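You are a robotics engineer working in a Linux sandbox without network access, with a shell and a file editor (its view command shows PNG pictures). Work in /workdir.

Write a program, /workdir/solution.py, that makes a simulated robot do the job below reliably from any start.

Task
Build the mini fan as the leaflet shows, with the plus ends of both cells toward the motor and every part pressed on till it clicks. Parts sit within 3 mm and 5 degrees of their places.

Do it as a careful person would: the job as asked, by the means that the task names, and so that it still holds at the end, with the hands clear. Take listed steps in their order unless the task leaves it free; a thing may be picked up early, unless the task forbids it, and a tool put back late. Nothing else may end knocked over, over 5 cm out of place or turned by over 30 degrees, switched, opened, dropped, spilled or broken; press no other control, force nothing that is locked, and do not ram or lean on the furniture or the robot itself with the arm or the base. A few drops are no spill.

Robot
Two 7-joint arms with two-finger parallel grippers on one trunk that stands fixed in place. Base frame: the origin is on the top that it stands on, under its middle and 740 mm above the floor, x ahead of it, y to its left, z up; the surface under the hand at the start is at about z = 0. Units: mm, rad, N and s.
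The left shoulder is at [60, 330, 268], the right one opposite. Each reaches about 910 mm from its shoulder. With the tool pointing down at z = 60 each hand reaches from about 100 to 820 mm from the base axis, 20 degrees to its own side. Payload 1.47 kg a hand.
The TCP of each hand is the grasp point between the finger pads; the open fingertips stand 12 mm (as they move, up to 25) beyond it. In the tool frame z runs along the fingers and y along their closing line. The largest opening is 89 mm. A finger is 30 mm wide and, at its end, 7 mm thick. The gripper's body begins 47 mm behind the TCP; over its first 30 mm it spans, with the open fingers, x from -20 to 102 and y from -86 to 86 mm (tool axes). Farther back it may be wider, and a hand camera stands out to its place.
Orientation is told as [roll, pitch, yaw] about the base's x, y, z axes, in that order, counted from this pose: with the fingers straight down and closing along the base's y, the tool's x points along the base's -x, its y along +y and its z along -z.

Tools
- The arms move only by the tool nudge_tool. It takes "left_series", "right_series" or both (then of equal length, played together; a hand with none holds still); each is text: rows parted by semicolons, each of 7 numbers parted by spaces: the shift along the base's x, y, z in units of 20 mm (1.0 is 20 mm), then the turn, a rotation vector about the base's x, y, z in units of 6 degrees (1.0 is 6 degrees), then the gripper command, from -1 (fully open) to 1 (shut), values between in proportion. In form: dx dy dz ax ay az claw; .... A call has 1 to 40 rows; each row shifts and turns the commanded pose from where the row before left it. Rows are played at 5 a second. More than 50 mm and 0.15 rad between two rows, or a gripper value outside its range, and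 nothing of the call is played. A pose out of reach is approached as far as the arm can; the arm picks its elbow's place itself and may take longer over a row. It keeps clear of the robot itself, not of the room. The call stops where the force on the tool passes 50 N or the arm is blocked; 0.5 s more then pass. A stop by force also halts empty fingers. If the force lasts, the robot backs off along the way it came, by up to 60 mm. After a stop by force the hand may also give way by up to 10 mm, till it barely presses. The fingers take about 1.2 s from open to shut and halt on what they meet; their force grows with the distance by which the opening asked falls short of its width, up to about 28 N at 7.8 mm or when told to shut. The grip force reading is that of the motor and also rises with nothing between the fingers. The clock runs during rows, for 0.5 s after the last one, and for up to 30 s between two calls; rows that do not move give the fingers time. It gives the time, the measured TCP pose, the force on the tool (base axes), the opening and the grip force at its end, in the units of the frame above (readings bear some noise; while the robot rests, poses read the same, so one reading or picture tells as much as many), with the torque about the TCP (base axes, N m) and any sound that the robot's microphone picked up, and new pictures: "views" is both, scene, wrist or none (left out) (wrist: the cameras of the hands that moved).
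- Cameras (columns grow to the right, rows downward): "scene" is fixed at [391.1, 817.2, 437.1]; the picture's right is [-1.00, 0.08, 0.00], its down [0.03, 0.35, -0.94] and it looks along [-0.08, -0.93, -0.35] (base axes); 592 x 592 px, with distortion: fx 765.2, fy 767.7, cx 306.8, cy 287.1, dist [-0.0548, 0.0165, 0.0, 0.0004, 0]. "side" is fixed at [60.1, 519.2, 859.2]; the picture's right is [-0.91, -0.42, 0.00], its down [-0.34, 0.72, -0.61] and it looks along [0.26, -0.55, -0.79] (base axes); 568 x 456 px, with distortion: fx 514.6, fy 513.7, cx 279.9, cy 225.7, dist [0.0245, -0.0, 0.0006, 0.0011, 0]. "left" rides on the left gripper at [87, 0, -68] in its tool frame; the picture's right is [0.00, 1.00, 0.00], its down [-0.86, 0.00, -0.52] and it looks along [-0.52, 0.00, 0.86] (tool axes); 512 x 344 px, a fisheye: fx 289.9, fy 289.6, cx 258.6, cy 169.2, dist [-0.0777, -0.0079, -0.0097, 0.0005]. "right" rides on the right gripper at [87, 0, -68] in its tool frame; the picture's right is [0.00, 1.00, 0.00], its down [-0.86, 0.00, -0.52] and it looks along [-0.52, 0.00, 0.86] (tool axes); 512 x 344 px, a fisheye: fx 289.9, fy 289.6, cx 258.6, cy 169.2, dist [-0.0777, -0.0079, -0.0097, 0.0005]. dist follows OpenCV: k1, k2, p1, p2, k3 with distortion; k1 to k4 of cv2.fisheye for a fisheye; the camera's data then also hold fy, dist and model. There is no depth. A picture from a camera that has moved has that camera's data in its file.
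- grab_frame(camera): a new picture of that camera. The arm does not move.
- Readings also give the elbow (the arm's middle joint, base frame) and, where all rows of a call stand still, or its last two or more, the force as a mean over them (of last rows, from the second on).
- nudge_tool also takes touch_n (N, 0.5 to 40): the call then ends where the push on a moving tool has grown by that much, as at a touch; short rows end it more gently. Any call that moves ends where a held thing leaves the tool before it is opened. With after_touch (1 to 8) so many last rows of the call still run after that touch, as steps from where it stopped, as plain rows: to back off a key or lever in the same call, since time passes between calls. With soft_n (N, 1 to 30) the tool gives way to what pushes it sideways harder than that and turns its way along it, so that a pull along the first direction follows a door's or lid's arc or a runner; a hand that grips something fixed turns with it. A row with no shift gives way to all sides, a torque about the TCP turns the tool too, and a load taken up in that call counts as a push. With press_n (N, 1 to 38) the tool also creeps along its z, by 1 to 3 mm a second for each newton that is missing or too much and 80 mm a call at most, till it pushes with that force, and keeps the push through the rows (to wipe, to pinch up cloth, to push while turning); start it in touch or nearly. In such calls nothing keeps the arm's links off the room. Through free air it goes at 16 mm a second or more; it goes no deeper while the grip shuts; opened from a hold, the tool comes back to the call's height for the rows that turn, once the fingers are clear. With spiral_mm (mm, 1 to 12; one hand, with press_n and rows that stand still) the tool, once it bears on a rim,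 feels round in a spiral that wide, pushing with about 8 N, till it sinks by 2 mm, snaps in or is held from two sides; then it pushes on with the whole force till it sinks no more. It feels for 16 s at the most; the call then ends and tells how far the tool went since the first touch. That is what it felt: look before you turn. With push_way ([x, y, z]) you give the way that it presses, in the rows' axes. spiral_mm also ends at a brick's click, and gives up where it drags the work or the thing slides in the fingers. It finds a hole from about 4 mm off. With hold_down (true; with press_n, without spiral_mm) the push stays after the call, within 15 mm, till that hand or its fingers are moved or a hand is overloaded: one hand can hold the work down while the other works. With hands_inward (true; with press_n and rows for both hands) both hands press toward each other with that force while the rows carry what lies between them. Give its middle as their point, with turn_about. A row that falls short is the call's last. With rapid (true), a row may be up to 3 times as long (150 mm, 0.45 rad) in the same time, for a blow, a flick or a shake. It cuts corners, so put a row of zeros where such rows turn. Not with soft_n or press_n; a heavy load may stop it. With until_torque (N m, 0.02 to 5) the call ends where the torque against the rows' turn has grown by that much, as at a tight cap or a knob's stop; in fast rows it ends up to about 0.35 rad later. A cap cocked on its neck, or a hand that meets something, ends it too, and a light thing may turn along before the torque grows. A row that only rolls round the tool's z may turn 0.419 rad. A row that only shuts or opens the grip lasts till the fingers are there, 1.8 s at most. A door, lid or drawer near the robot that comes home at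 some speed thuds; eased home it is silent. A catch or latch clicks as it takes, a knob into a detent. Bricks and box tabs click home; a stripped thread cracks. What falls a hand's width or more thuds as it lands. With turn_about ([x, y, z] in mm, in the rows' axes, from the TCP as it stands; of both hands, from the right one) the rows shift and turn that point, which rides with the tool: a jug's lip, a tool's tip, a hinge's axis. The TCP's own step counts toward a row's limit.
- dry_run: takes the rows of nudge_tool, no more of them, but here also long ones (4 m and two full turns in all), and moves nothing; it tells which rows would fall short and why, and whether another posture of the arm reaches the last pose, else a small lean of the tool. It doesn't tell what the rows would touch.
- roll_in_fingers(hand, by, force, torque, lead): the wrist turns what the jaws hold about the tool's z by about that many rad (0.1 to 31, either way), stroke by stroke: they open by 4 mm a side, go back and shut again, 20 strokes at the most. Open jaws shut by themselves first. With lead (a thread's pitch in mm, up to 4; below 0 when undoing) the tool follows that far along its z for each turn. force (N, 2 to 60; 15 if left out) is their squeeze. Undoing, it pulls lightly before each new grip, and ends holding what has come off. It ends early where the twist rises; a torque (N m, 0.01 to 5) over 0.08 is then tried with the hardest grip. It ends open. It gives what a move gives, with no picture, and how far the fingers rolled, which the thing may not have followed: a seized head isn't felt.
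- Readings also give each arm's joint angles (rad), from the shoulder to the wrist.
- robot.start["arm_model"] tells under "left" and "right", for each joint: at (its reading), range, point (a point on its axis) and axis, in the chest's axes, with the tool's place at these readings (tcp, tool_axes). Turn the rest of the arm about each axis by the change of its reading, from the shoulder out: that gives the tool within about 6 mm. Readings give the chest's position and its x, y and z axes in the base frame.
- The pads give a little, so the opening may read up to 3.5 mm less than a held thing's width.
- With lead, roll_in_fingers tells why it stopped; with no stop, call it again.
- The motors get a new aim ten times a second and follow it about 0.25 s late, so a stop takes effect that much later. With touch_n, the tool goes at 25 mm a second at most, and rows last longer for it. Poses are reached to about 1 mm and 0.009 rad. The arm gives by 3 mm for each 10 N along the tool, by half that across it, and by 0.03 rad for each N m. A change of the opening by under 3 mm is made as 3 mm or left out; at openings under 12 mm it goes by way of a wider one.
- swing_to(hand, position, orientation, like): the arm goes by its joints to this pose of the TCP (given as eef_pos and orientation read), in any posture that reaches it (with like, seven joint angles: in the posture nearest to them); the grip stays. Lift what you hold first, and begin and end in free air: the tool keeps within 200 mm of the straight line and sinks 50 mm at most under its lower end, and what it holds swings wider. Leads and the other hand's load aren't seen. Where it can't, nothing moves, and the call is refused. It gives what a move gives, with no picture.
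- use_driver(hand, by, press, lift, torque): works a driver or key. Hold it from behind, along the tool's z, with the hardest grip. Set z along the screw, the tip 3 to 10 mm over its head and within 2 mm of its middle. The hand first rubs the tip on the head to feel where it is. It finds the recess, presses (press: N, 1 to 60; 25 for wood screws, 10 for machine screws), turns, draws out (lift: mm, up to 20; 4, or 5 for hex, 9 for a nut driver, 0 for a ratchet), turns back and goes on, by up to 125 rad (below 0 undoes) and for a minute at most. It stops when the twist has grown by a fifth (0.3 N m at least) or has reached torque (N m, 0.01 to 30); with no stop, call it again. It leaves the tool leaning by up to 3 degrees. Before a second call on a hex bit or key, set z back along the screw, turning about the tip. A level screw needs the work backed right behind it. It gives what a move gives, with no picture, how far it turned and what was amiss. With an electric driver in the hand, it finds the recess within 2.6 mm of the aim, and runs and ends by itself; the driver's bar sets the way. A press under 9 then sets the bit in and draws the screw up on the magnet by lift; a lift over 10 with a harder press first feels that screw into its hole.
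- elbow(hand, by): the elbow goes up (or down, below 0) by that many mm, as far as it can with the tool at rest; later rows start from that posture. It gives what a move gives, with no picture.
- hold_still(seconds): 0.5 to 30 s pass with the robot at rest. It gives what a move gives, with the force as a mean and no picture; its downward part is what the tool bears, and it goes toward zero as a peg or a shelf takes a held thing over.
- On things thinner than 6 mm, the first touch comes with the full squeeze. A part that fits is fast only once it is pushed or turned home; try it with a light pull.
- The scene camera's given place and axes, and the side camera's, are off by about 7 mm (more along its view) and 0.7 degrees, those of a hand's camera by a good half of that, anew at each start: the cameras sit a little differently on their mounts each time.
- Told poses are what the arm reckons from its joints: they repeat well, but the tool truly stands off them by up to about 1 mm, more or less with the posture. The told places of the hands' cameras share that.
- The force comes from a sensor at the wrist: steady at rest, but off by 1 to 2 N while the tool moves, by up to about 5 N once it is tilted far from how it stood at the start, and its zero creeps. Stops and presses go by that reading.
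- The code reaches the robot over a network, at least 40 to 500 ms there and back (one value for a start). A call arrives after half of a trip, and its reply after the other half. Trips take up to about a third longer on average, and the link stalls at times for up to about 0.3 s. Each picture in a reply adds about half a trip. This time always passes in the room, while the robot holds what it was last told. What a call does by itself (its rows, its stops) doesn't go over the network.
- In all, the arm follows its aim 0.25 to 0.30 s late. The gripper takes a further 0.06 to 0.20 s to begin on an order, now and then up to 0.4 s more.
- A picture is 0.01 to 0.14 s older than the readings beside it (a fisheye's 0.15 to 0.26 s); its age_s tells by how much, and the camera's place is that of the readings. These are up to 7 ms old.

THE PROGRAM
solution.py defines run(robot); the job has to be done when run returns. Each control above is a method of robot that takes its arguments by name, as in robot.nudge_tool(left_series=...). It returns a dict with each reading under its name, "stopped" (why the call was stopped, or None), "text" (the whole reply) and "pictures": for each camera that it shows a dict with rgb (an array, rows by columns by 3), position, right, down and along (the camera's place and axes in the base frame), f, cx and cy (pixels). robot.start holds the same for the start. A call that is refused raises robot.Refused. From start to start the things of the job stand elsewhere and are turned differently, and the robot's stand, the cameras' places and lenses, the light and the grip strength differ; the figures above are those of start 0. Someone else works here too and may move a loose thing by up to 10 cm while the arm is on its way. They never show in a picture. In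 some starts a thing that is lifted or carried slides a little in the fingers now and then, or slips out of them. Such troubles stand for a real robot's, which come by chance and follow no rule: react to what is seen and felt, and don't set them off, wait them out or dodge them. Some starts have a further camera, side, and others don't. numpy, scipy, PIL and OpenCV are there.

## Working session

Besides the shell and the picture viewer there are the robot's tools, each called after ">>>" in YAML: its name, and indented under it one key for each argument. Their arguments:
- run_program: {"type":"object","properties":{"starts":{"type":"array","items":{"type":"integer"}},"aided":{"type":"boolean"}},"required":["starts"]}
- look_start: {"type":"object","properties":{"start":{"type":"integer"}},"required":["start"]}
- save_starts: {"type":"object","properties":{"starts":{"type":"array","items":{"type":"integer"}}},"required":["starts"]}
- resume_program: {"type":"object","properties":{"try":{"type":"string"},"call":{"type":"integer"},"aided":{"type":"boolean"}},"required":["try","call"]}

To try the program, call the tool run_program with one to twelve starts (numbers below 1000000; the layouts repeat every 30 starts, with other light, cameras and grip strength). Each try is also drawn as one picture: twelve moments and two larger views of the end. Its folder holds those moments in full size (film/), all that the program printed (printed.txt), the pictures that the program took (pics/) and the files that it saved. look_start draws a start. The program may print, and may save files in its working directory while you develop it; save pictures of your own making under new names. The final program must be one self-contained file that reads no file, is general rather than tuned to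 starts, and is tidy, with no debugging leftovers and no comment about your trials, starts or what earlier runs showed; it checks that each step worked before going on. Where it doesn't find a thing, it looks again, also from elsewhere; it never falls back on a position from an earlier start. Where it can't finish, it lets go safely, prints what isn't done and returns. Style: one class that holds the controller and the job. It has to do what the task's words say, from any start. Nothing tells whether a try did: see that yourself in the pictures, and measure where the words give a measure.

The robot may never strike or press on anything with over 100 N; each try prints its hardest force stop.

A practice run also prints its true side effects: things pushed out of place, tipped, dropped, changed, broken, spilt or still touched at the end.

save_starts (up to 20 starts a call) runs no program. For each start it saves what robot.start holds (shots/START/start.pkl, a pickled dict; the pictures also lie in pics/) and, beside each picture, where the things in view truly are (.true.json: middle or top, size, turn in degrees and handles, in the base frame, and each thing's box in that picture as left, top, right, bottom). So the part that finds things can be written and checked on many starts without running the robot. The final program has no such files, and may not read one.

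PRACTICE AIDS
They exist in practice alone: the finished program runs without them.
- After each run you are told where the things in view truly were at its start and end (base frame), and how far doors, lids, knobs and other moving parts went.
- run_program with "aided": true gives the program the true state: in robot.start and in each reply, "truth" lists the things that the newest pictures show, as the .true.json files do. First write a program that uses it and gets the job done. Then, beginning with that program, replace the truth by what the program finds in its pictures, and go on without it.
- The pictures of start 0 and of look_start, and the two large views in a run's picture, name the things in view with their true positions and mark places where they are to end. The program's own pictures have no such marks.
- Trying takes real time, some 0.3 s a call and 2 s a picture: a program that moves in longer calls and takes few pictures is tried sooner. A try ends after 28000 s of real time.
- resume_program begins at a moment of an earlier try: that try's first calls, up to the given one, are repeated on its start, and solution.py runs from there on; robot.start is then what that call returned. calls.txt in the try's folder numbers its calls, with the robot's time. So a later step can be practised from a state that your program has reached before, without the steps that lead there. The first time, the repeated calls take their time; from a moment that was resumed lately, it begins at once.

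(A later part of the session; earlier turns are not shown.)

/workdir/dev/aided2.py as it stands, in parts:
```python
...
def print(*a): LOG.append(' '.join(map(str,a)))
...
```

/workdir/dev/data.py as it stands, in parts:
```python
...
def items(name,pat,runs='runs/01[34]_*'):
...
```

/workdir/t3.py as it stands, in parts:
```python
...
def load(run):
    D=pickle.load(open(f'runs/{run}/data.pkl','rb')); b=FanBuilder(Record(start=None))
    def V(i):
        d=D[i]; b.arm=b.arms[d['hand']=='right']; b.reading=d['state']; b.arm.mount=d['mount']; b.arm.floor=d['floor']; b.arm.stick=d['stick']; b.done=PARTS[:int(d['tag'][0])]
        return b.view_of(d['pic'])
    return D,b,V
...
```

```bash
cd /workdir; sed -n 660,1000p dev/main.py
```

```text
    def locate(self, part, views, blob):
        """The way a part lies (itself, or one of its falls) and its pose; None where no outline fits."""
        found = []
        for lie in [part] + part.falls * (self.attempt > 0):
            pose, share = self.match(lie, views, blob)
            if share < (0.35 if self.over_stick(blob.xy) else 0.5):
                continue
            if self.attempt > 0 and lie.lid is not None and self.hollow(lie, views[0], pose):
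                continue
            found.append((share + 0.1 * (lie is part) + 0.2 * (tilt(pose) < 0.001), lie, pose))
        return max(found, key=lambda result: result[0])[1:] if found else None

    def survey(self, part, xy):
        """Locates a part from two close views of a place."""
        yaw = self.arm.side * math.pi / 2
        ahead = min(85 - part.blob[1] / 2, 55) * spin(yaw)[:2, 0]
        self.swing(self.stand(xy + ahead, 120, yaw))
        above = self.look()
        blobs = [blob for blob in self.sight(part, above) if np.linalg.norm(blob.xy - xy) < 30]
        if not blobs:
            return None
        self.move(self.stand(blobs[0].xy, 75, yaw))
        self.near_views = [above, self.look()]
        return self.locate(part, self.near_views, blobs[0])

    def find(self, part):
        """Finds a part with the hand that is nearer to it; looks over the board anew where it must."""
        for number in [None] * (self.attempt == 0) + [0, *range(len(OVERVIEWS))]:
            if number is not None:
                self.overview(number)
            for blob in self.sight(part, self.wide_view)[:1 if number is None else 3]:
                arm = min(self.arms, key=lambda arm: np.linalg.norm(blob.xy - arm.shoulder) - 80 * (arm is self.arm))
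                if arm is not self.arm:
                    self.use(arm)
                    self.swing(self.stand(arm.stick[:2, 3], 135, arm.side * math.pi / 2))
                    self.inspect(part)
                found = self.survey(part, blob.xy)
                if found:
                    return found
        raise RuntimeError(f"the {part.name} was not found")

    # ------------------------------------------------------------------ taking and fitting parts

    def finger_points(self, opening):
        """The corners and sides of both fingertips, in the hand's frame."""
        return np.array([[x, side * (opening / 2 + y), -self.fingertip(opening)]
                         for x in (-15, -7, 0, 7, 15) for y in (0, 8) for side in (1, -1)])

    def obstacles(self, xy):
        """A map of how badly things are in the fingertips' way round a place."""
        bare = self.bare(self.near_views)
        if self.on_map(self.board, xy):
            return self.bumps + cv2.morphologyEx(self.board & (1 - bare), cv2.MORPH_OPEN, np.ones((10, 10)))
        leaflet = np.maximum(MAP[..., 0] - xy[0] - 7, 0) * (xy[0] > self.far_edge() - 5)
        return self.bumps + 2 * cv2.dilate(bare, np.ones((3, 3))) + 0.1 * leaflet

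    def grasps(self, part, pose):
        """Ways to take a part, the best first."""
        obstacles, nominal = self.obstacles(pose[:2, 3]), self.arm.side * math.pi / 2
        out = np.r_[pose[:2, 3] - self.arm.shoulder, 0]
        outward = np.cross(UP, out) / np.linalg.norm(out)
        least = max(185 - np.linalg.norm(out), 0) / 230  # near its own column the arm needs a lean
        options = []
        for (turn, width), aside, gap, extra in product(part.grips, part.asides, (20, 9, 5), (0, 0.08, 0.17)):
            opening, usual = min(width + gap, FULL_OPENING), width == part.width
            pinch = pose @ spin(math.radians(turn)) @ frame([aside, 0, part.tips + 3])
            axis = np.eye(3)[0 if part.free == 0 and usual else 1]  # a lean about this keeps the pads on the part
            gain = pinch[:3, :3] @ axis @ outward
            hand = pinch @ frame(turn=axis * math.copysign(least + extra, gain))
            hand = hand @ frame((self.fingertip(width) - 3) * UP)
            low = placed(hand, self.finger_points(width + 4))[:, 2].min() - self.surface(pose[:2, 3])
            hand = frame(max(1 - low, 0) * UP) @ hand
            tips = placed(hand, self.finger_points(opening))
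            cost = 10 * self.on_map(obstacles, tips).mean() + 4 / gap + 2 * max(1 - low, 0)
            cost += 0.6 * (aside != 0) + 0.02 * abs(aside) + 0.6 * (not usual)
            cost += 30 * extra + 20 * (least + extra) * (1 - abs(gain)) + 20 * abs(pinch[2, 1])
            cost += 0.5 * abs(wrap(heading(hand) - nominal)) + 20 * max(abs(self.wrist(hand)) - 2.7, 0)
            cost += 2 * abs(math.sin(math.radians(turn))) * (part.free is None)
            options.append(Record(cost=cost, hand=hand, opening=opening, width=width, tips=tips,
                                  plain=usual and aside == 0))
        return sorted(options, key=lambda option: option.cost)

    def holding(self):
        """Whether the part is still between the fingers."""
        if self.held and self.read("opening") < self.held.grasp.width - 5:
            self.held = None
        return self.held is not None

    def let_go(self, back=25):
        self.held = None
        self.grip(min(self.read("opening") + 14, FULL_OPENING))
        self.move(self.pose @ frame(back * UP), step=12)

    def shun(self, grasp):
        """Marks the places of the fingertips of a grasp that failed."""
        self.bumps += 0.3 * np.any([np.abs(MAP - tip[:2]).max(2) < 3 for tip in grasp.tips], 0)

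    def pick(self, part, pose):
        """Takes hold of a part and notes how it lies in the hand; False if that failed."""
        for grasp in self.grasps(part, pose)[:80]:
            above = grasp.hand @ frame(45 * UP)
            if self.in_reach(above, grasp.hand):
                break
        else:
            raise RuntimeError(f"the {part.name} is out of reach")
        self.arm.claw = 1 - 2 * grasp.opening / FULL_OPENING
        self.move(above)
        if not self.land(grasp.hand):
            self.shun(grasp)
            return False
        spread = LEVEL if tilt(pose) < 0.01 else HELD_BY_RIM
        seen, share = self.fit(part, [self.look()], pose, spread)
        if share < 0.35 or np.linalg.norm(seen[:3, 3] - pose[:3, 3]) > 3:
            self.shun(grasp)
            return False
        self.grip(0)
        view = self.look()
        if abs(self.read("opening") - grasp.width) > 4:
            self.shun(grasp)
            self.let_go()
            return False
        if part.slack is HELD_BY_FLATS and grasp.width == part.width:
            across = view.hand[:3, 1] * np.sign(view.hand[:3, 1] @ seen[:3, 1])
            seen[:3, :3] = Rotation.from_rotvec(shortest_turn(seen[:3, 1], across)).as_matrix() @ seen[:3, :3]
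            spread = np.minimum(spread, (3, 3, 3, 0.004, 0.15, 0.004))
        pose, inward = self.fit(part, [view], seen, spread)[0], np.linalg.inv(view.hand)
        look = self.fit(part, [view], pose, part.slack)[0]
        self.held = Record(part=part, grasp=grasp, pose=inward @ pose, look=inward @ look)
        return True

    def check_hold(self):
        """Looks at the held part and follows it where it has slid in the fingers."""
        held, view = self.held, self.look()
        before = view.hand @ held.look
        now, share = self.fit(held.part, [view], before, held.part.slack, (24, 16, 10, 7, 5, 3, 3))
        points = held.part.shapes[0][2]
        shift = self.project(view, placed(now, points)) - self.project(view, placed(before, points))
        if share > 0.4 and np.linalg.norm(shift, axis=1).max() > 2.2:
            look = np.linalg.inv(view.hand) @ now
            held.pose, held.look = look @ np.linalg.inv(held.look) @ held.pose, look

    def hand_for(self, place):
        """The hand's pose at which the held part is at a place; a round part turns as suits the hand."""
        part, pose = self.held.part, self.held.pose
        if part.free is not None:
            flip = pose[0, 0] < 0 if part.free == 0 else place[1, 0] * self.arm.side < 0
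            plain = spin(math.pi * flip)
            turn = shortest_turn(plain[:3, part.free], pose[:3, part.free])
            pose = frame(pose[:3, 3], turn) @ plain
        return place @ np.linalg.inv(pose)

    def carry(self, hand):
        """Lifts the held part over all that is on its way and takes it above a hand pose."""
        start, end, socket = self.pose[:2, 3], hand[:2, 3], self.seat(MOTOR)[:2, 3]
        passes_head = np.linalg.norm(np.linspace(start, end, 50) - socket, axis=1).min() < 100
        clear = 9 + (min(STICK.head, 34 + 3 * len(self.done)) if passes_head and self.done else STICK.height)
        body = placed(self.held.pose, np.vstack([points for _, _, points in self.held.part.shapes]))
        body = np.vstack([body, self.finger_points(self.held.grasp.width)])
        height = clear - min((body @ pose[2, :3]).min() for pose in (self.pose, hand))
        above = hand.copy()
        above[2, 3] = max(self.arm.floor + height, self.pose[2, 3])
        return self.rise(height, step=15) and self.holding() and self.move(above, step=25) and self.holding()

    def push(self, part, home, most):
        """Feels its way straight down to a pose, giving way sideways, until the part clicks or will not go.

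        Ends with the push taken off, and tells how far above the pose it ended.
        """
        idle, aim = self.read("contact_force"), self.pose[:3, 3]
        outward = (aim[:2] - self.arm.shoulder) / np.linalg.norm(aim[:2] - self.arm.shoulder)
        touched, load, height = False, 0, math.inf
        for _ in range(45):
            force, off = self.read("contact_force") - idle, self.pose[:3, 3] - home[:3, 3]
            height = off[2]
            limit = most if height < part.guided else part.gentle
            if self.clicked() and height < 2 or force[2] > limit or height < -2.5:
                break
            if self.held and not self.holding():
                break
            touching = np.linalg.norm(force) > 1.2
            touched |= touching
            sideways = 0.12 * force[:2] if touching else -0.5 * off[:2] * (not touched)
            bearing = force[2] if force[2] > 1 else 0
            sideways, load = sideways - 0.23 * (bearing - load) * outward, bearing  # the arm bends outward under load
            step = np.r_[sideways, -2 if not touched else -1 if force[2] < 5 else -1.5]
            aim = aim + step
            if not self.shift(step):
                aim = self.pose[:3, 3]
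        self.shift(self.pose[:3, 3] - aim)
        return height

    def set_down(self):
        """Stands the held part on a bare spot of the board and lets go."""
        part = self.held.part
        spot = self.free_spot(self.near_views, self.pose[:3, 3], part.blob[1] / 2 + 25)
        hand = self.hand_for(frame([*spot, self.arm.floor + part.rests[0]], heading(self.arm.stick) * UP))
        if self.carry(hand) and self.move(frame(6 * UP) @ hand, step=5, touch_n=5):
            self.move(frame(-3 * UP) @ hand, step=1, touch_n=3)
        self.let_go()

    def turn_over(self, part):
        """Holds a fallen part out to the other hand, which takes it the right way up and stands it down."""
        held, giver = self.held, self.arm
        taker = next(arm for arm in self.arms if arm is not giver)
        second = frame([held.part.second, 0, part.tips - 3 + self.fingertip(part.width)])
        relative = held.pose @ spin(-heading(held.pose)) @ held.part.upright @ second
        meeting = frame([390, 0, giver.floor + 190], [taker.side * -math.pi / 2, 0, 0]) @ spin(math.pi * (taker.side > 0))
        if not (self.rise(170) and self.holding()):
            return
        self.swing(meeting @ np.linalg.inv(relative))
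        if self.holding():
            hand = taker.stick @ np.linalg.inv(giver.stick) @ self.pose @ relative
            self.arm, self.held, taker.parked = taker, None, False
            self.grip(min(part.width + 30, FULL_OPENING))
            self.swing(hand @ frame(60 * UP))
            if self.land(hand):
                self.grip(0)
            if -4 < self.read("opening") - part.width < 7:
                self.arm, held = giver, Record(part=part, grasp=Record(width=part.width), pose=np.linalg.inv(second))
            self.let_go(60)
            self.park()
            self.arm, self.held = taker if self.arm is giver else giver, held
        self.swing(self.stand(meeting[:2, 3], 170, self.arm.side * math.pi / 2))
        if self.holding():
            self.set_down()

    def awkward(self, hand):
        """Whether the fingers would be in the way at the seat with the hand so."""
        return not self.held.grasp.plain or tilt(hand) > 0.2 or abs((np.linalg.inv(self.arm.stick) @ hand)[1, 0]) > 0.55

    def insert(self, part):
        """Takes the held part to its seat and pushes it in; True if it was left there."""
        if not self.awkward(self.hand_for(self.seat(part))):
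            for along, across in ((0, 0), (0, 0), (1.3, 0), (-1.3, 0), (0, 1.3), (0, -1.3), (2.6, 0), (-2.6, 0)):
                place = self.seat(part) @ frame([along, across, 0])
                if not self.carry(self.hand_for(place)):
                    break
                self.check_hold()
                home = self.hand_for(place)
                if not self.holding() or self.awkward(home):
                    break
                self.land(frame((part.entry + 2.5) * UP) @ home)
                height = self.push(part, home, 22)
                if not self.holding():
                    break
                if self.clicked() or height < part.guided:
                    self.let_go()
                    return True
        if self.holding():
            self.set_down()
        return False

    def press(self, part):
        """Presses a part that sits in its seat home with the fingertips."""
        home = self.seat(part) @ frame((part.top + self.fingertip(part.thumb)) * UP)
        home = frame(home[:3, 3], self.arm.side * math.pi / 2 * UP)
        self.grip(part.thumb)
        self.move(frame(35 * UP) @ home)
        self.land(frame((part.guided + 4) * UP) @ home)
        self.push(part, home, 28)
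        self.move(frame(25 * UP) @ self.pose, step=12)

    def sits(self, part, pose):
        """Whether a part is in its seat: home if it has clicked, else ready to be pressed."""
        off = np.linalg.inv(self.seat(part)) @ pose
        above, slant, twist = (3, 0.09, 0.08) if self.clicked() else (part.guided + 1, 0.14, 0.05)
        axis = 0 if part.free == 0 else 2
        return (np.hypot(*off[:2, 3]) < 2.5 and -3 < off[2, 3] < above and off[axis, axis] > math.cos(slant)
                and (part.free is not None or abs(off[1, 0]) < twist))

    def build_in(self, part):
        """Fits one part, starting over whenever it is lost or will not go in."""
        self.sounds, self.bumps[:] = [], 0
        at_seat, presses = False, 0
        for self.attempt in range(16):
            if at_seat:
                pose, share = self.fit(part, [self.inspect(part)], self.seat(part), SEATED)
                at_seat = share > 0.3 and self.sits(part, pose) and (self.clicked() or presses < 2)
            if not at_seat:
                lie, pose = self.find(part)
                at_seat = lie is part and self.sits(part, pose)
            if at_seat and self.clicked():
                self.done.append(part)
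                return
            if at_seat and presses < 3:
                self.press(part)
                presses += 1
                continue
            at_seat, presses = False, 0
            if self.pick(lie, pose):
                at_seat = self.insert(part) if lie is part else self.turn_over(part)
            self.held = None
            self.rise(90)
        raise RuntimeError(f"the {part.name} did not click home")

    # ------------------------------------------------------------------ the job

    def run(self):
        try:
            for self.arm in self.arms:
                self.park()
            for arm in self.arms:
                self.use(arm)
                self.calibrate()
            for part in PARTS:
                self.build_in(part)
            print("The fan is built: all seven parts clicked home.")
        except (RuntimeError, self.robot.Refused) as trouble:
            print(f"Stopped: {trouble}. Not fitted:", ", ".join(part.name for part in PARTS[len(self.done):]))
        try:
            if self.holding():
                self.set_down()
            for self.arm in sorted(self.arms, key=lambda arm: arm is not self.arm):
                self.park()
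        except (RuntimeError, self.robot.Refused) as trouble:
            print(f"The hands could not be parked: {trouble}.")


def run(robot):
    FanBuilder(robot).run()
```

```bash
cd /workdir; cat dev/wrap.py; cat dev/mk.sh; cat dev/x_roll.py; cat dev/x_flip.py; cat dev/kin.py; cat dev/ed.py; cat dev/sm.py; cat dev/l2.sh dev/lg.sh; cat dev/drop.sh dev/x_drop.py
```

```text
# ======== development harness (not part of the final program) ========
import pickle, traceback, sys, time
_LOG = open('log.txt', 'w'); _PICS = []; _B = []
def L(*a):
    t = _B[0].reading.get('time_s') if _B else ''
    print(t, *a, file=_LOG, flush=True)
def _fmt(x):
    if isinstance(x, np.ndarray) and x.shape == (4, 4):
        return 'P(%.1f,%.1f,%.1f|%.1f,%.1f,%.1f)' % (*x[:3, 3], *Rotation.from_matrix(x[:3, :3]).as_euler('xyz', degrees=True))
    if isinstance(x, np.ndarray): return str(x.round(2).tolist()) if x.size < 30 else 'arr'
    if isinstance(x, (float, np.floating)): return '%.2f' % x
    if isinstance(x, Record): return (getattr(x, 'name', '') + ('~%d' % x.width if hasattr(x, 'upright') else '')) or ('blob' + str(x.xy.round().tolist()) + '%.0fx%.0f' % (x.length, x.breadth) if hasattr(x, 'xy') else 'view')
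    if isinstance(x, (list, tuple)): return '[' + ','.join(map(_fmt, x[:6])) + ']'
    return str(x)
class _Proxy:
    def __init__(s, r): s.r = r; s.start = r.start; s.Refused = r.Refused
    def __getattr__(s, n):
        def f(**k):
            try: rep = getattr(s.r, n)(**k)
            except s.r.Refused as e: L('REFUSED', n, str(e)[:300]); raise
            for l in rep['text'].split('\n'):
                if l.startswith('heard') or 'stopped' in l or 'out of reach' in l or 'fall short' in l: L('   !!', n, l[:260])
            if n == 'swing_to': L('   swing', k['hand'], _B[0].reading[k['hand'] + '_joint angles'], '->', rep[k['hand'] + '_joint angles'], rep[k['hand'] + '_eef_pos'])
            if n == 'grab_frame':
                b = _B[0]; tag = '%d_%s' % (len(b.done), sys._getframe(3).f_code.co_name)
                _PICS.append(dict(tag=tag, hand=k['camera'], pic=rep['pictures'][k['camera']], truth=rep.get('truth'), mount=b.arm.mount.copy(), floor=b.arm.floor, stick=b.arm.stick,
                                  state={a: v for a, v in b.reading.items() if a not in ('pictures', 'truth')}))
                nm = PARTS[min(len(b.done), 6)].name.split()[-1]
                L('   pic', len(_PICS) - 1, tag, [(t['centre'], t['yaw'], t['tilt'], t['foot_top_z'][0]) for t in rep.get('truth') or [] if nm in t['name']])
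            if n == 'nudge_tool' and sys._getframe(4).f_code.co_name == 'push':
                fr = sys._getframe(4).f_locals; h = _B[0].arm.name
                off = np.array(rep[h + '_eef_pos']) - fr['home'][:3, 3]; F = np.array(rep[h + '_contact_force']) - fr['idle']
                _STEPS.append('%.1f:%.0f' % (off[2], F[2]) + ('(%.1f,%.1f|%.0f,%.0f|%.2f,%.2f)' % (*off[:2], *F[:2], *rep[h + '_ft_torque'][:2]) if np.linalg.norm(F) > 1.5 else ''))
            return rep
        return f
_STEPS = []
def _trace(name, extra=None):
    g = getattr(FanBuilder, name)
    def f(self, *a, **k):
        r = g(self, *a, **k)
        if (name != 'fit' or sys._getframe(1).f_code.co_name not in ('<genexpr>', 'match')) and (name != 'land' or not r):
            L(name, ' '.join(map(_fmt, a)) if name != 'adjust' else len(a[0]), '=>', _fmt(r), extra(self) if extra else '')
        return r
    setattr(FanBuilder, name, f)
def _steps(s):
    t = ' '.join(_STEPS); _STEPS.clear(); return t
for _n in ('sight_stick', 'sight', 'locate', 'fit', 'insert', 'set_down', 'press', 'build_in', 'sits', 'match', 'hollow', 'turn_over', 'land'): _trace(_n)
_trace('push', _steps)
_trace('adjust', lambda s: _fmt(s.arm.stick) + ' ' + str(np.r_[s.arm.mount[:3], np.degrees(s.arm.mount[3:])].round(2).tolist()))
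_trace('feel_board', lambda s: '%.2f' % s.arm.floor)
for _n in ('pick', 'check_hold'): _trace(_n, lambda s: _fmt(s.held.pose) + ' ' + _fmt(s.pose) + ' w%.1f %s' % (s.read('opening'), s.held.grasp.plain) if s.held else 'EMPTY')
_push = FanBuilder.push; _N = {}
def _limited(self, part, *a):
    _N[part.name] = _N.get(part.name, 0) + 1
    if _N[part.name] > 18 or self.attempt > 7: raise RuntimeError('practice limit')
    return _push(self, part, *a)
FanBuilder.push = _limited
def run(robot):
    b = FanBuilder(_Proxy(robot)); _B.append(b)
    try: TEST(b) if 'TEST' in globals() else b.run()
    except Exception: L(traceback.format_exc()); print('CRASH', traceback.format_exc()[-600:])
    finally:
        L('END done', len(b.done)); pickle.dump(_PICS, open('data.pkl', 'wb'))
#!/bin/sh
cd /workdir; cat dev/main.py dev/wrap.py "$@" > solution.py; python -m py_compile solution.py && wc -l solution.py

# practice only: topples the motor and rolls a cell away
import zlib
def TEST(b):
    seed = zlib.crc32(np.array(b.robot.start['left_joint angles']).tobytes())
    rng = np.random.default_rng(seed + 1); build = b.build_in
    first = [False]; find = b.find
    def refind(part):
        if first[0]: b.attempt = max(b.attempt, 1)
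        return find(part)
    b.find = refind
    def spoiled(part):
        first[0] = False; b.attempt = 0
        if part is not MOTOR and part is not PARTS[4]:
            if len(b.done) > 4: raise RuntimeError('end of test')
            return b.done.append(part)
        lie, pose = b.find(part)
        if part is MOTOR:
            flat = rng.random() < 0.5; L('SPOIL motor flat', flat)
            fake = Record(**{**vars(part), 'grips': [(90, 20)], 'width': 20, 'slack': (3, 3, 3, .004, .004, .004)}) if flat else part
            b.pick(fake, pose); b.rise(110)
            spot = placed(b.arm.stick, [rng.uniform(110, 150), -75, 0])
            h = frame([*spot[:2], b.arm.floor + 100], math.radians(-90 + rng.uniform(-20, 60)) * UP) @ frame(turn=[0, math.radians(72), 0])
            b.move(h); b.move(frame(-52 * UP) @ h, step=10, touch_n=5); b.let_go(50); b.rise(130)
        elif b.pick(part, pose):
            kind = rng.choice(['far', 'far', 'far', 'near', 'cradle', 'cradle']); L('SPOIL cell', kind)
            x, y, v = dict(far=(rng.uniform(-100, 100), 100, 25), near=(rng.uniform(-100, 100), -115, -20), cradle=(rng.uniform(-70, 60), -62, 12))[kind]
            hand = b.hand_for(b.arm.stick @ frame([x, y - 2 * v * (kind != 'cradle'), 11], rng.uniform(-.15, .15) * UP))
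            b.carry(hand); b.move(hand, step=10)
            key = b.arm.name + '_series'; row = np.array([v, 0, 0, 0, 0, 0.])
            text = b.series([row])[key]; b.arm.claw = 1 - 2 * 40 / FULL_OPENING
            b.call('nudge_tool', **{key: text + ';' + b.series([row + [0, 0, 15, 0, 0, 0], np.array([0, 0, 30, 0, 0, 0.])])[key]})
            b.held = None; b.rise(100)
        L('SPOILED'); first[0] = True; build(part)
    b.build_in = spoiled
    b.run()

# practice only: lays each part down wrongly before it is built in
import zlib
def TEST(b):
    seed = zlib.crc32(np.array(b.robot.start['left_joint angles']).tobytes())
    rng = np.random.default_rng(seed); build = b.build_in
    first = [False]; find = b.find
    def refind(part):
        if first[0]: b.attempt = max(b.attempt, 1)
        return find(part)
    b.find = refind
    def spoiled(part):
        first[0] = False
        b.attempt = 0
        if part.falls:
            lie, pose = b.find(part)
            if part is MOTOR:
                flat = rng.random() < 0.5; L('SPOIL motor flat', flat)
                fake = Record(**{**vars(part), 'grips': [(90, 20)], 'width': 20, 'slack': (3, 3, 3, .004, .004, .004)}) if flat else part
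                b.pick(fake, pose); b.rise(110)
                spot = placed(b.arm.stick, [60, -75, 0])
                h = frame([*spot[:2], b.arm.floor + 100], math.radians(-90 + rng.uniform(-60, 90)) * UP) @ frame(turn=[0, math.radians(68), 0])
                b.move(h); b.move(frame(-62 * UP) @ h, step=10, touch_n=5); b.let_go(); b.rise(130)
            elif b.pick(part, pose):
                side = part is COVER and rng.random() < 0.5; L('SPOIL', part.name, 'side', side)
                b.held.part = part.falls[-1] if side else part.falls[0]
                fake = Record(**vars(part))
                if side: b.held.pose = b.held.pose @ frame([0, 0, -3.5]); fake.width = 19
                b.turn_over(fake); b.held = None; b.rise(90)
        L('SPOILED'); first[0] = bool(part.falls); build(part)
    b.build_in = spoiled
    b.run()
import pickle,numpy as np
from scipy.spatial.transform import Rotation as Rot
from scipy.optimize import least_squares
M=pickle.load(open('/workdir/shots/0/start.pkl','rb'))['arm_model']
def fk(h,q):
    m=M[h]; R=np.eye(3); t=np.zeros(3); pts=[]
    for i in range(7):
        p=R@np.array(m['point'][i])+t; a=R@np.array(m['axis'][i]); pts.append(p)
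        r=Rot.from_rotvec(a/np.linalg.norm(a)*(q[i]-m['at'][i])).as_matrix()
        R=r@R; t=r@(t-p)+p
    return R@np.array(m['tcp'])+t+[0,0,268], R@np.array(m['tool_axes']).T, np.array(pts)+[0,0,268]
def ik(h,p,yaw,like,w=0.02):
    Rt=Rot.from_euler('z',yaw).as_matrix()@np.diag([-1.,1,-1]); rg=np.array(M[h]['range'])
    def f(q):
        x,R,_=fk(h,q); return np.r_[(x-p)/20,Rot.from_matrix(R@Rt.T).as_rotvec()*20,w*(q-like)]
    r=least_squares(f,np.clip(like,rg[:,0]+.01,rg[:,1]-.01),bounds=(rg[:,0],rg[:,1]))
    return r.x,np.linalg.norm(r.fun[:3])*20
if __name__=='__main__':
    for r in (150,163,185,200,250,300,400,500,600,680):
        for z in (53,120,330):
            q,e=ik('right',np.array([60+r,-330,z]),-np.pi/2,np.array([0,0,0,2,0,1,-1.57])); print(r,z,q.round(2),round(e,1),fk('right',q)[2][3].round())
    rng=np.random.default_rng(0)
    for i in range(14):
        q,e=ik('left',np.array([215,280,53]),np.pi/2,rng.uniform([-2,-1.5,-2,2.5,-2,0,-2],[2,1.5,2,3,2,2,2]),0.005); print(q.round(2),round(e,1),fk('left',q)[2][3].round(),fk('left',q)[2][4].round())
class Ed:
    def __init__(s,f='/workdir/dev/main.py'): s.f=f; s.s=open(f).read()
    def rep(s,a,b,n=1):
        assert s.s.count(a)==n,(s.s.count(a),a); s.s=s.s.replace(a,b)
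    def between(s,a,b,new):
        i=s.s.index(a); j=s.s.index(b,i); s.s=s.s[:i]+new+s.s[j:]
    def save(s): open(s.f,'w').write(s.s)
import sys,glob,re,pickle,numpy as np
for pat in sys.argv[1:]:
  for d in sorted(glob.glob(f'/workdir/runs/{pat}_start*'),key=lambda s:int(s.split('start')[1])):
    try: L=open(d+'/log.txt').read().split('\n')
    except OSError: continue
    out=[]; cur=''
    for l in L:
        w=l.split()
        if len(w)<2: continue
        if 'left the tool' in l: cur+='L'
        elif 'heard: snap' in l: cur+='*'
        elif 'heard' in l: cur+='<'+l.split('heard: ')[1][:14]+'>'
        elif 'REFUSED' in l: cur+='R'
        elif 'stopped' in l and 'as much as was asked' in l: cur+='t' if out or cur else ''
        elif 'stopped' in l: cur+='S'
        elif 'out of reach' in l: cur+='o'
        elif w[1]=='locate': cur+='n' if l.rstrip().endswith('None') else ''
        elif w[1]=='pick': cur+='P' if '=> True' in l else 'p'
        elif w[1]=='push': cur+='[%s]'%re.search(r'=> (\S+)',l).group(1)[:-1]
        elif w[1]=='press': cur+='T'
        elif w[1]=='set_down': cur+='D'
        elif w[1]=='build_in': out.append(w[2][:3]+':'+cur); cur=''
        elif w[1]=='END': out.append(cur+' '+l)
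        elif 'Traceback' in l: cur+='CRASH'
    print(d.split('/')[-1],' '.join(out))
#!/bin/sh
grep -E "SPOIL|FORCED|turn_over|locate|match|hollow|!!|REFUSED|land|_survey|pick |push|set_down|build_in" runs/$1/log.txt | grep -v "_pick" | sed -e 's/\[view,view\] //; s/\.0,/,/g; s/\.0\]/]/g; s/, /,/g; s/; the commanded.*//; s/nudge_tool //; s/the force on the tool changed by as much as was asked/touch/' | awk '!/_survey/ || !p {print} {p=/_survey/}' | cut -c1-${W:-170}
#!/bin/sh
# lg.sh run [from-pattern]  : condensed log
grep -vE "swing|sight |adjust|_calibrate|_overview| sits .*False|feel_board|fit .*\[view,view\]" runs/$1/log.txt | sed -e 's/\[3,3,0.05,0.00,0.00,0.10\]/LEVEL/; s/\[3,2,3,0.04,0.15,0.06\]/HELD/; s/\[24,16,10,7,5,3\]//; s/\[1,1,2,0.05,0.05,0.05\]/SEAT/; s/\.0,/,/g; s/\.0\]/]/g; s/, /,/g; s/\[view\] //' | cut -c1-${W:-300}
#!/bin/sh
# drop.sh "{'dish':1}" seed
cd /workdir; sed -e "s/__DROP__/$1/; s/__SEED__/$2/" dev/x_drop.py > /tmp/x.py; dev/mk.sh /tmp/x.py

# practice only: lets go of parts at a random point of their first carry
import zlib
DROP = __DROP__
def TEST(b):
    rng = np.random.default_rng(zlib.crc32(np.array(b.robot.start['left_joint angles']).tobytes()) + __SEED__)
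    left = dict(DROP); play = b.play
    def dropping(rows, **o):
        up = sys._getframe(2).f_code.co_name == 'carry'
        if up and b.held and left.get(b.held.part.name) and len(rows) > 5:
            left[b.held.part.name] -= 1
            k = int(rng.integers(0, len(rows) - 3)); part = b.held.part
            key = b.arm.name + '_series'
            text = b.series(rows[:k])[key] + ';' if k else ''
            b.arm.claw = 1 - 2 * min(part.width + 8, 88) / FULL_OPENING
            b.call('nudge_tool', **{key: text + b.series(rows[k:k + 3])[key]})
            b.grip(0)
            L('FORCED left the tool', part.name, k, len(rows), _fmt(b.pose))
            return False
        return play(rows, **o)
    b.play = dropping
    b.run()
```

```bash
cd /workdir; cat t3.py; cat t5.py; ls runs | tail -40; ls runs/025_start3; cat start0/pics/000_scene.true.json 2>/dev/null | head -c 3000
```

```text
import sys,pickle,glob,re,time; sys.path.insert(0,'dev')
from main import *
np.set_printoptions(suppress=True,linewidth=200)
def load(run):
    D=pickle.load(open(f'runs/{run}/data.pkl','rb')); b=FanBuilder(Record(start=None))
    def V(i):
        d=D[i]; b.arm=b.arms[d['hand']=='right']; b.reading=d['state']; b.arm.mount=d['mount']; b.arm.floor=d['floor']; b.arm.stick=d['stick']; b.done=PARTS[:int(d['tag'][0])]
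        return b.view_of(d['pic'])
    return D,b,V
def rect(b,v,pose,z,half=36,sc=5,img=None):
    g=(np.stack(np.indices((2*half*sc,)*2),-1)+.5)/sc-half
    return b.sample(v.rgb if img is None else img,b.project(v,placed(pose,np.dstack([g,np.full(g.shape[:2],z)]))))
def truth(d,name):
    t=[t for t in d['truth'] if name in t['name']]
    return t[0] if t else None
def overlay(b,v,part,pose,sc=3,half=(80,70),reach=3,pose2=None):
    O=list(b.outline(v,part.shapes,pose)); pts=np.vstack([o[2] for o in O]) if O else np.array([[256,172.]])
    c=np.clip((pts.min(0)+pts.max(0))/2,half,np.array([512,344])-half).astype(int); o0=c-half
    im=cv2.resize(v.rgb[o0[1]:o0[1]+2*half[1],o0[0]:o0[0]+2*half[0],::-1].astype(np.uint8),None,fx=sc,fy=sc,interpolation=cv2.INTER_CUBIC)
    for (kind,col),e,uv,n in O:
        off,ok=b.edges(v,col,uv,n,reach)
        for p,q,k in zip(uv,uv+n*off[:,None],ok):
            P=tuple(np.rint((p-o0+.5)*sc).astype(int).tolist());Q=tuple(np.rint((q-o0+.5)*sc).astype(int).tolist())
            if k: cv2.line(im,P,Q,(0,0,255),1)
            cv2.circle(im,P,1,(0,255,0) if k else (255,0,255),-1)
    return np.ascontiguousarray(im[::-1,::-1])
def sheet(ims,cols,out='m1.png'):
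    ims=ims+[ims[0]*0]*(-len(ims)%cols); cv2.imwrite(out,np.vstack([np.hstack(ims[i:i+cols]) for i in range(0,len(ims),cols)]))
def P(x,y,z,r,p,w): 
    return frame([x,y,z],Rotation.from_euler('xyz',[r,p,w],degrees=True).as_rotvec())
def F(x): return 'None' if x is None else 'P(%.1f,%.1f,%.1f|%.1f,%.1f,%.1f)' % (*x[:3, 3], *Rotation.from_matrix(x[:3, :3]).as_euler('xyz', degrees=True))
def crop(b,v,xyz,half=70,size=380,img=None):
    c=b.project(v,np.array([xyz],float))[0]; c=np.clip(c,half,np.array([512,344])-half).astype(int)
    im=(v.rgb if img is None else img)[c[1]-half:c[1]+half,c[0]-half:c[0]+half,::-1].astype(np.uint8)
    return cv2.resize(np.ascontiguousarray(im[::-1,::-1]),(size,size),interpolation=cv2.INTER_CUBIC)
from t3 import *
import main
def pairs(run):
    D,b,V=load(run)
    for i,d in enumerate(D):
        if d['tag']=='0_overview' and i<14: b.sight_stick(V(i))
    for i,d in enumerate(D):
        if d['tag'][2:] in('survey','TEST') and D[i-1]['tag']==d['tag'] and d['state'][d['hand']+'_eef_pos'][2]<d['floor']+90 and D[i-1]['state'][d['hand']+'_eef_pos'][2]>d['floor']+100:
            p=PARTS[int(d['tag'][0])]; vs=[V(i-1),V(i)]
            bl=[x for x in b.sight(p,vs[0]) if np.linalg.norm(x.xy-b.pose[:2,3])<60]
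            T=[t for t in d['truth'] if p.name.split()[-1] in t['name']]
            t=min(T,key=lambda t:np.linalg.norm(np.array(t['centre'])[:2]-b.pose[:2,3])) if T else None
            if bl: yield i,b,p,vs,bl[0],t
            else: print(run,i,'no blob',t)
if __name__=='__main__':
  for run in sys.argv[1:]:
    n={}
    for i,b,p,vs,bl,t in pairs(run):
        n[p.name]=n.get(p.name,0)+1
        if n[p.name]>4: continue
        b.attempt=1; t0=time.time(); b.near_views=vs
        R=[b.match(l,vs,bl) for l in [p]+p.falls]
        ratio=''
        if p.lid is not None:
            px=b.project(vs[0],placed(R[0][0],p.lid)); li=b.sample(vs[0].rgb.max(2),px[None])[0,b.in_view(vs[0],px)]; ratio='lid%.2f'%(li.min()/li.max())
        b.match=lambda l,*a:R[[x is l for x in [p]+p.falls].index(True)]
        r=b.locate(p,vs,bl); del b.match
        g=b.grasps(*r)[0] if r else None
        print(run[-7:],i,p.name[:4],t and (t['tilt']),' '.join('%.2f/%.0f'%(s,math.degrees(tilt(q))) for q,s in R),ratio,'->',r and ([x is r[0] for x in [p]+p.falls].index(True)),g and 'c%.1f o%.0f w%d %s'%(g.cost,g.opening-g.width,g.width,'' if g.plain else 'ASIDE'),F(r[1]) if r and (r[0] is not p) else '')
019_start8
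020_start1
020_start10
020_start15
020_start2
020_start25
020_start3
020_start4
020_start5
020_start6
020_start7
020_start8
020_start9
021_start0
021_start3
021_start4
021_start9
022_start11
022_start12
022_start13
022_start14
022_start16
022_start17
022_start21
022_start24
023_start18
023_start26
024_start18
025_start15
025_start19
025_start20
025_start22
025_start23
025_start25
025_start26
025_start27
025_start28
025_start29
025_start3
025_start4
calls.txt
data.pkl
film
film.png
log.txt
pics
printed.txt
solution.py
```

View /workdir/start0/pics/000_scene.png

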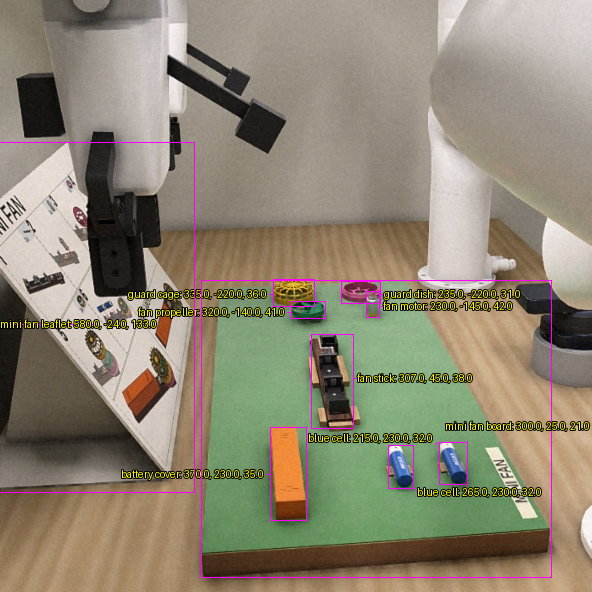

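```bash
cd /workdir; grep -nE "swing|!!|REFUSED|SPOIL|turn_over" runs/025_start3/log.txt | cut -c1-260 | head -70; cat runs/025_start3/printed.txt; python - <<'E'
import pickle,numpy as np
M=pickle.load(open('/workdir/shots/0/start.pkl','rb'))['arm_model']
for h in M:
    print(h)
    for k,v in M[h].items(): print(' ',k,np.round(v,3).tolist() if not isinstance(v,str) else v)
E
```

```text
1:1.6    swing left [-0.794, -0.436, 0.328, 2.101, 0.14, 1.457, 2.632] -> [-0.635, -0.644, -0.054, 2.286, -0.033, 1.494, -2.25] [279.9, 520.1, 339.4]
2:9.7    swing right [0.208, -0.077, 0.504, 1.78, 0.038, 1.428, -2.435] -> [-0.656, -0.641, -0.035, 2.285, -0.024, 1.494, -2.253] [280.8, -519.6, 340.0]
3:12.3    swing left [-0.635, -0.644, -0.054, 2.286, -0.033, 1.494, -2.25] -> [0.981, -0.464, -0.056, 2.276, -0.026, 1.332, -2.208] [269.4, 59.4, 299.6]
6:17.0    swing left [0.979, -0.464, -0.058, 2.276, -0.024, 1.332, -2.208] -> [0.518, -0.202, -0.22, 2.459, -0.056, 0.881, -1.23] [426.4, 219.3, 159.8]
21:64.7    swing left [0.531, -0.358, -0.091, 2.061, -0.033, 1.442, -2.697] -> [-0.656, -0.641, -0.042, 2.283, -0.021, 1.497, -2.26] [279.6, 520.6, 340.3]
22:66.9    swing right [-0.656, -0.641, -0.037, 2.285, -0.024, 1.494, -2.253] -> [0.981, -0.466, -0.058, 2.279, -0.028, 1.33, -2.206] [270.2, -60.1, 299.6]
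25:72.4    swing right [0.981, -0.468, -0.058, 2.278, -0.028, 1.33, -2.206] -> [0.873, 0.461, 0.023, 1.621, -0.014, 1.059, -0.675] [430.5, 128.9, 160.7]
41:119.0    swing right [0.623, 0.62, 0.459, 1.436, -0.286, 1.154, -2.014] -> [0.878, -0.401, -0.075, 2.684, -0.04, 0.857, -0.733] [282.1, -100.0, 146.1]
47:125.9 SPOIL motor flat False
54:149.6 SPOILED
55:150.9    swing right [0.929, 0.476, -0.552, 2.033, 1.178, 1.756, -2.606] -> [0.974, -0.466, -0.051, 2.278, -0.026, 1.33, -2.204] [270.6, -60.4, 300.1]
58:157.9    swing right [0.972, -0.461, -0.047, 2.145, -0.024, 1.459, -2.206] -> [-0.658, -0.639, -0.038, 2.283, -0.024, 1.496, -2.257] [280.0, -520.7, 339.8]
59:160.6    swing left [-0.653, -0.641, -0.044, 2.283, -0.023, 1.497, -2.26] -> [0.981, -0.469, -0.054, 2.279, -0.028, 1.328, -2.203] [269.5, 59.4, 300.0]
61:165.3    swing left [0.979, -0.466, -0.056, 2.279, -0.024, 1.33, -2.204] -> [0.688, -0.374, -0.216, 2.611, -0.101, 0.901, -1.019] [359.7, 179.5, 159.6]
64:173.1    swing left [0.756, -0.251, -0.131, 2.51, -0.038, 0.881, -0.918] -> [0.871, -0.48, -0.117, 2.745, -0.07, 0.871, -0.757] [278.6, 123.0, 144.9]
71:184.2    !! nudge_tool stopped in row 7 (left hand): the force on the tool changed by as much as was asked; the commanded pose now lies on the row's line, as far along as the tool got
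76:199.0    swing left [1.66, -1.033, -1.197, 2.73, -0.49, 0.925, -2.742] -> [0.984, -0.466, -0.058, 2.276, -0.031, 1.333, -2.197] [269.4, 59.6, 300.0]
79:204.5    swing left [0.986, -0.466, -0.059, 2.276, -0.031, 1.333, -2.199] -> [0.883, -0.482, -0.115, 2.747, -0.066, 0.871, -0.75] [275.6, 120.4, 145.1]
86:213.7    swing left [0.93, -0.339, -0.044, 2.588, -0.017, 0.897, -0.665] -> [0.733, -0.312, -0.197, 2.609, -0.084, 0.845, -0.967] [355.6, 155.5, 145.1]
89:217.8    swing left [0.731, -0.34, -0.192, 2.585, -0.084, 0.895, -0.963] -> [0.576, -0.497, -0.337, 2.738, -0.202, 0.888, -1.161] [352.2, 256.8, 145.2]
92:221.5    swing left [0.574, -0.525, -0.323, 2.71, -0.201, 0.944, -1.154] -> [0.988, -0.469, -0.061, 2.279, -0.031, 1.33, -2.201] [269.9, 59.5, 300.3]
95:225.6    swing left [0.988, -0.469, -0.063, 2.279, -0.03, 1.328, -2.201] -> [0.881, -0.473, -0.108, 2.74, -0.063, 0.876, -0.742] [275.5, 119.1, 145.0]
102:234.8    swing left [0.927, -0.346, -0.044, 2.595, -0.017, 0.892, -0.674] -> [0.614, -0.503, -0.391, 2.733, -0.239, 0.892, -1.15] [355.0, 261.2, 144.9]
105:240.4    swing left [0.613, -0.536, -0.377, 2.709, -0.234, 0.949, -1.148] -> [0.787, -0.29, -0.19, 2.59, -0.08, 0.845, -0.913] [349.0, 135.0, 144.6]
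112:248.6    !! nudge_tool stopped in row 6 (left hand): the force on the tool changed by as much as was asked; the commanded pose now lies on the row's line, as far along as the tool got
115:254.9    swing left [0.852, -0.291, -0.227, 2.656, 0.688, 0.557, -1.47] -> [0.998, -0.468, -0.072, 2.278, -0.033, 1.332, -2.203] [270.2, 60.2, 300.2]
118:259.6    swing left [0.997, -0.466, -0.072, 2.278, -0.033, 1.333, -2.203] -> [0.88, -0.475, -0.112, 2.742, -0.061, 0.876, -0.749] [275.2, 119.9, 144.7]
131:283.2    swing left [1.154, -0.337, -0.11, 2.457, -0.229, 1.187, -2.552] -> [0.585, -0.08, 0.148, 2.098, -0.042, 1.166, 2.323] [390.1, 43.8, 236.1]
132:290.9    !! swing_to stopped (right hand): the force on the tool passed its limit at 50 N (the readings are from after the stop); the commanded pose is now the measured one
133:290.9    swing right [-0.653, -0.639, -0.038, 2.283, -0.026, 1.496, -2.255] -> [0.136, -0.998, -0.632, 2.426, -0.141, 1.096, -2.525] [359.0, -498.4, 376.5]
134:293.0    !! nudge_tool stopped in row 22 (right hand): the arm was blocked (forearm on something outside); the commanded pose is now the measured one
136:307.9    swing right [0.271, -1.342, -0.702, 2.775, 0.133, 1.016, -2.742] -> [-0.654, -0.635, -0.042, 2.279, -0.024, 1.501, -2.257] [280.0, -520.6, 340.1]
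137:309.8    swing left [0.585, -0.08, 0.148, 2.098, -0.042, 1.166, 2.321] -> [0.644, 0.024, 0.141, 2.112, -0.002, 1.004, -0.784] [390.1, 0.0, 194.8]
138:326.7    !! nudge_tool stopped in row 4 (left hand): the force on the tool changed by as much as was asked; the commanded pose now lies on the row's line, as far along as the tool got
140:331.1 turn_over motor => None 
141:334.2    swing left [0.637, 0.105, 0.138, 2.112, -0.079, 0.97, 2.384] -> [1.002, -0.469, -0.075, 2.281, -0.035, 1.33, -2.201] [270.2, 60.2, 299.5]
144:343.2    swing left [1.002, -0.469, -0.075, 2.279, -0.035, 1.33, -2.201] -> [0.733, 0.005, -0.037, 2.292, 0.005, 0.843, -0.878] [395.6, 48.5, 144.2]
154:366.9    swing left [0.864, 0.401, -0.305, 1.723, 0.37, 1.477, 2.002] -> [1.014, -0.469, -0.084, 2.278, -0.038, 1.33, -2.192] [269.9, 59.5, 300.4]
157:375.3    swing left [1.014, -0.469, -0.084, 2.279, -0.038, 1.33, -2.192] -> [0.745, 0.007, -0.049, 2.286, 0.005, 0.848, -0.88] [396.0, 48.3, 144.9]
167:397.3    swing left [0.869, 0.428, -0.318, 1.688, 0.37, 1.508, 2.005] -> [0.995, -0.464, -0.066, 2.276, -0.033, 1.332, -2.194] [269.9, 59.5, 299.5]
170:405.8    swing left [0.995, -0.466, -0.068, 2.278, -0.033, 1.332, -2.201] -> [0.728, 0.005, -0.028, 2.292, -0.003, 0.845, -0.867] [395.3, 48.3, 144.9]
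173:411.2    swing left [0.728, -0.021, -0.026, 2.274, -0.005, 0.887, -0.867] -> [0.583, -0.508, -0.363, 2.742, -0.225, 0.89, -1.166] [353.0, 263.0, 144.9]
176:415.3    swing left [0.581, -0.536, -0.351, 2.714, -0.222, 0.949, -1.164] -> [0.761, -0.293, -0.155, 2.595, -0.061, 0.836, -0.916] [346.7, 131.5, 144.7]
183:423.4    !! nudge_tool stopped in row 5 (left hand): the force on the tool changed by as much as was asked; the commanded pose now lies on the row's line, as far along as the tool got
186:429.6    swing left [0.829, -0.295, -0.201, 2.656, 0.667, 0.565, -1.489] -> [0.977, -0.475, -0.054, 2.285, -0.026, 1.323, -2.208] [269.9, 60.2, 299.5]
189:434.4    swing left [0.977, -0.468, -0.054, 2.279, -0.026, 1.33, -2.206] -> [0.71, 0.005, -0.014, 2.29, 0.002, 0.846, -0.876] [395.6, 48.7, 144.7]
202:459.3    swing left [0.97, 0.016, -0.222, 2.121, 0.007, 1.004, 2.307] -> [0.7, -0.11, 0.012, 2.147, 0.0, 1.107, 2.283] [390.7, 45.1, 233.6]
203:461.9    !! swing_to stopped (right hand): the force on the tool passed its limit at 50 N (the readings are from after the stop); the commanded pose is now the measured one
204:461.9    swing right [-0.648, -0.635, -0.045, 2.279, -0.026, 1.501, -2.253] -> [0.126, -0.995, -0.627, 2.419, -0.145, 1.11, -2.512] [355.7, -500.8, 376.8]
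205:463.9    !! nudge_tool stopped in row 23 (right hand): the arm was blocked (forearm on something outside); the commanded pose is now the measured one
207:478.9    swing right [0.276, -1.349, -0.696, 2.793, 0.138, 1.002, -2.737] -> [-0.656, -0.641, -0.04, 2.283, -0.023, 1.496, -2.251] [280.2, -520.3, 339.9]
208:480.8    swing left [0.702, -0.108, 0.01, 2.145, 0.0, 1.105, 2.283] -> [0.742, 0.028, 0.045, 2.107, -0.003, 1.011, -0.78] [390.2, -0.7, 195.1]
209:498.1    !! nudge_tool stopped in row 8 (left hand): the force on the tool changed by as much as was asked; the commanded pose now lies on the row's line, as far along as the tool got
211:503.3 turn_over motor => None 
212:506.4    swing left [0.866, 0.227, -0.131, 1.963, 0.038, 0.953, 2.279] -> [0.99, -0.466, -0.066, 2.278, -0.028, 1.33, -2.203] [270.3, 60.1, 299.7]
215:515.3    swing left [0.99, -0.466, -0.066, 2.278, -0.028, 1.33, -2.201] -> [0.576, 0.171, 0.124, 2.084, -0.024, 0.894, -0.857] [436.6, 15.3, 144.7]
218:520.7    swing left [0.574, 0.147, 0.126, 2.068, -0.021, 0.929, -0.86] -> [0.731, -0.314, -0.192, 2.613, -0.086, 0.833, -0.967] [356.0, 154.1, 144.5]
221:524.9    swing left [0.728, -0.34, -0.19, 2.583, -0.079, 0.894, -0.976] -> [0.744, -0.305, -0.169, 2.606, -0.066, 0.838, -0.946] [349.9, 142.3, 144.4]
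228:532.3    swing left [0.815, -0.154, -0.065, 2.414, -0.014, 0.881, -0.81] -> [0.993, -0.471, -0.068, 2.281, -0.031, 1.328, -2.203] [269.9, 59.9, 300.1]
231:536.8    swing left [0.993, -0.469, -0.068, 2.279, -0.031, 1.328, -2.201] -> [0.586, 0.171, 0.113, 2.086, -0.024, 0.887, -0.855] [437.1, 14.8, 144.4]
234:542.2    swing left [0.586, 0.145, 0.115, 2.068, -0.021, 0.929, -0.859] -> [0.756, -0.304, -0.157, 2.606, -0.063, 0.836, -0.925] [345.9, 135.2, 144.5]
241:551.0    !! nudge_tool stopped in row 6 (left hand): the force on the tool changed by as much as was asked; the commanded pose now lies on the row's line, as far along as the tool got
244:557.4    swing left [0.833, -0.295, -0.201, 2.662, 0.688, 0.552, -1.518] -> [0.974, -0.468, -0.052, 2.279, -0.023, 1.33, -2.21] [270.1, 59.9, 299.9]
247:562.2    swing left [0.972, -0.466, -0.051, 2.278, -0.023, 1.332, -2.21] -> [0.597, 0.166, 0.101, 2.091, -0.021, 0.89, -0.857] [435.9, 16.2, 144.9]
250:567.8    swing left [0.597, 0.143, 0.103, 2.073, -0.019, 0.929, -0.86] -> [0.731, -0.262, -0.08, 2.567, -0.03, 0.834, -0.895] [344.6, 113.6, 145.6]
257:577.4    swing left [0.768, -0.152, -0.016, 2.414, -0.005, 0.878, -0.815] -> [0.724, -0.314, -0.188, 2.611, -0.077, 0.84, -0.974] [355.9, 154.4, 145.1]
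260:581.3    swing left [0.723, -0.344, -0.182, 2.588, -0.079, 0.892, -0.97] -> [0.988, -0.469, -0.063, 2.278, -0.028, 1.33, -2.206] [270.1, 60.0, 300.9]
263:585.5    swing left [0.988, -0.469, -0.065, 2.278, -0.028, 1.33, -2.204] -> [0.59, 0.168, 0.11, 2.089, -0.026, 0.89, -0.853] [436.0, 15.9, 145.1]
273:607.5    swing left [1.075, 0.244, -0.358, 1.957, 0.099, 0.956, 2.239] -> [1.009, -0.466, -0.079, 2.274, -0.04, 1.335, -2.194] [270.0, 59.8, 300.3]
276:616.2    swing left [1.009, -0.466, -0.079, 2.274, -0.04, 1.335, -2.192] -> [0.59, 0.169, 0.11, 2.084, -0.023, 0.894, -0.862] [436.2, 15.1, 145.5]
Stopped: the motor did not click home. Not fitted: motor, dish, propeller, cage, first cell, second cell, cover
left
  at [-1.373, 1.161, 2.073, 2.015, -0.971, 1.801, -2.321]
  range [[-3.054, 3.054], [-2.025, 2.059], [-3.054, 3.054], [-0.052, 3.159], [-3.054, 3.054], [-1.658, 3.107], [-3.054, 3.054]]
  point [[60.0, 330.0, 0.0], [60.0, 330.0, 0.0], [112.8, 593.5, 116.9], [156.0, 574.5, 140.0], [423.5, 381.6, 260.6], [423.5, 381.6, 260.6], [475.3, 326.1, 163.5]]
  axis [[0.0, 0.0, -1.0], [-0.98, 0.197, 0.0], [-0.18, -0.899, -0.399], [0.541, 0.248, -0.804], [-0.664, 0.712, -0.228], [0.731, 0.682, 0.0], [0.0, -0.001, 1.0]]Traceback (most recent call last):
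  File "<stdin>", line 5, in <module>
    return _wrapfunc(a, 'round', decimals=decimals, out=out)
    return _wrapit(obj, method, *args, **kwds)
    result = getattr(arr, method)(*args, **kwds)
numpy._core._exceptions._UFuncOutputCastingError: Cannot cast ufunc 'multiply' output from dtype('float64') to dtype('bool') with casting rule 'same_kind'
```

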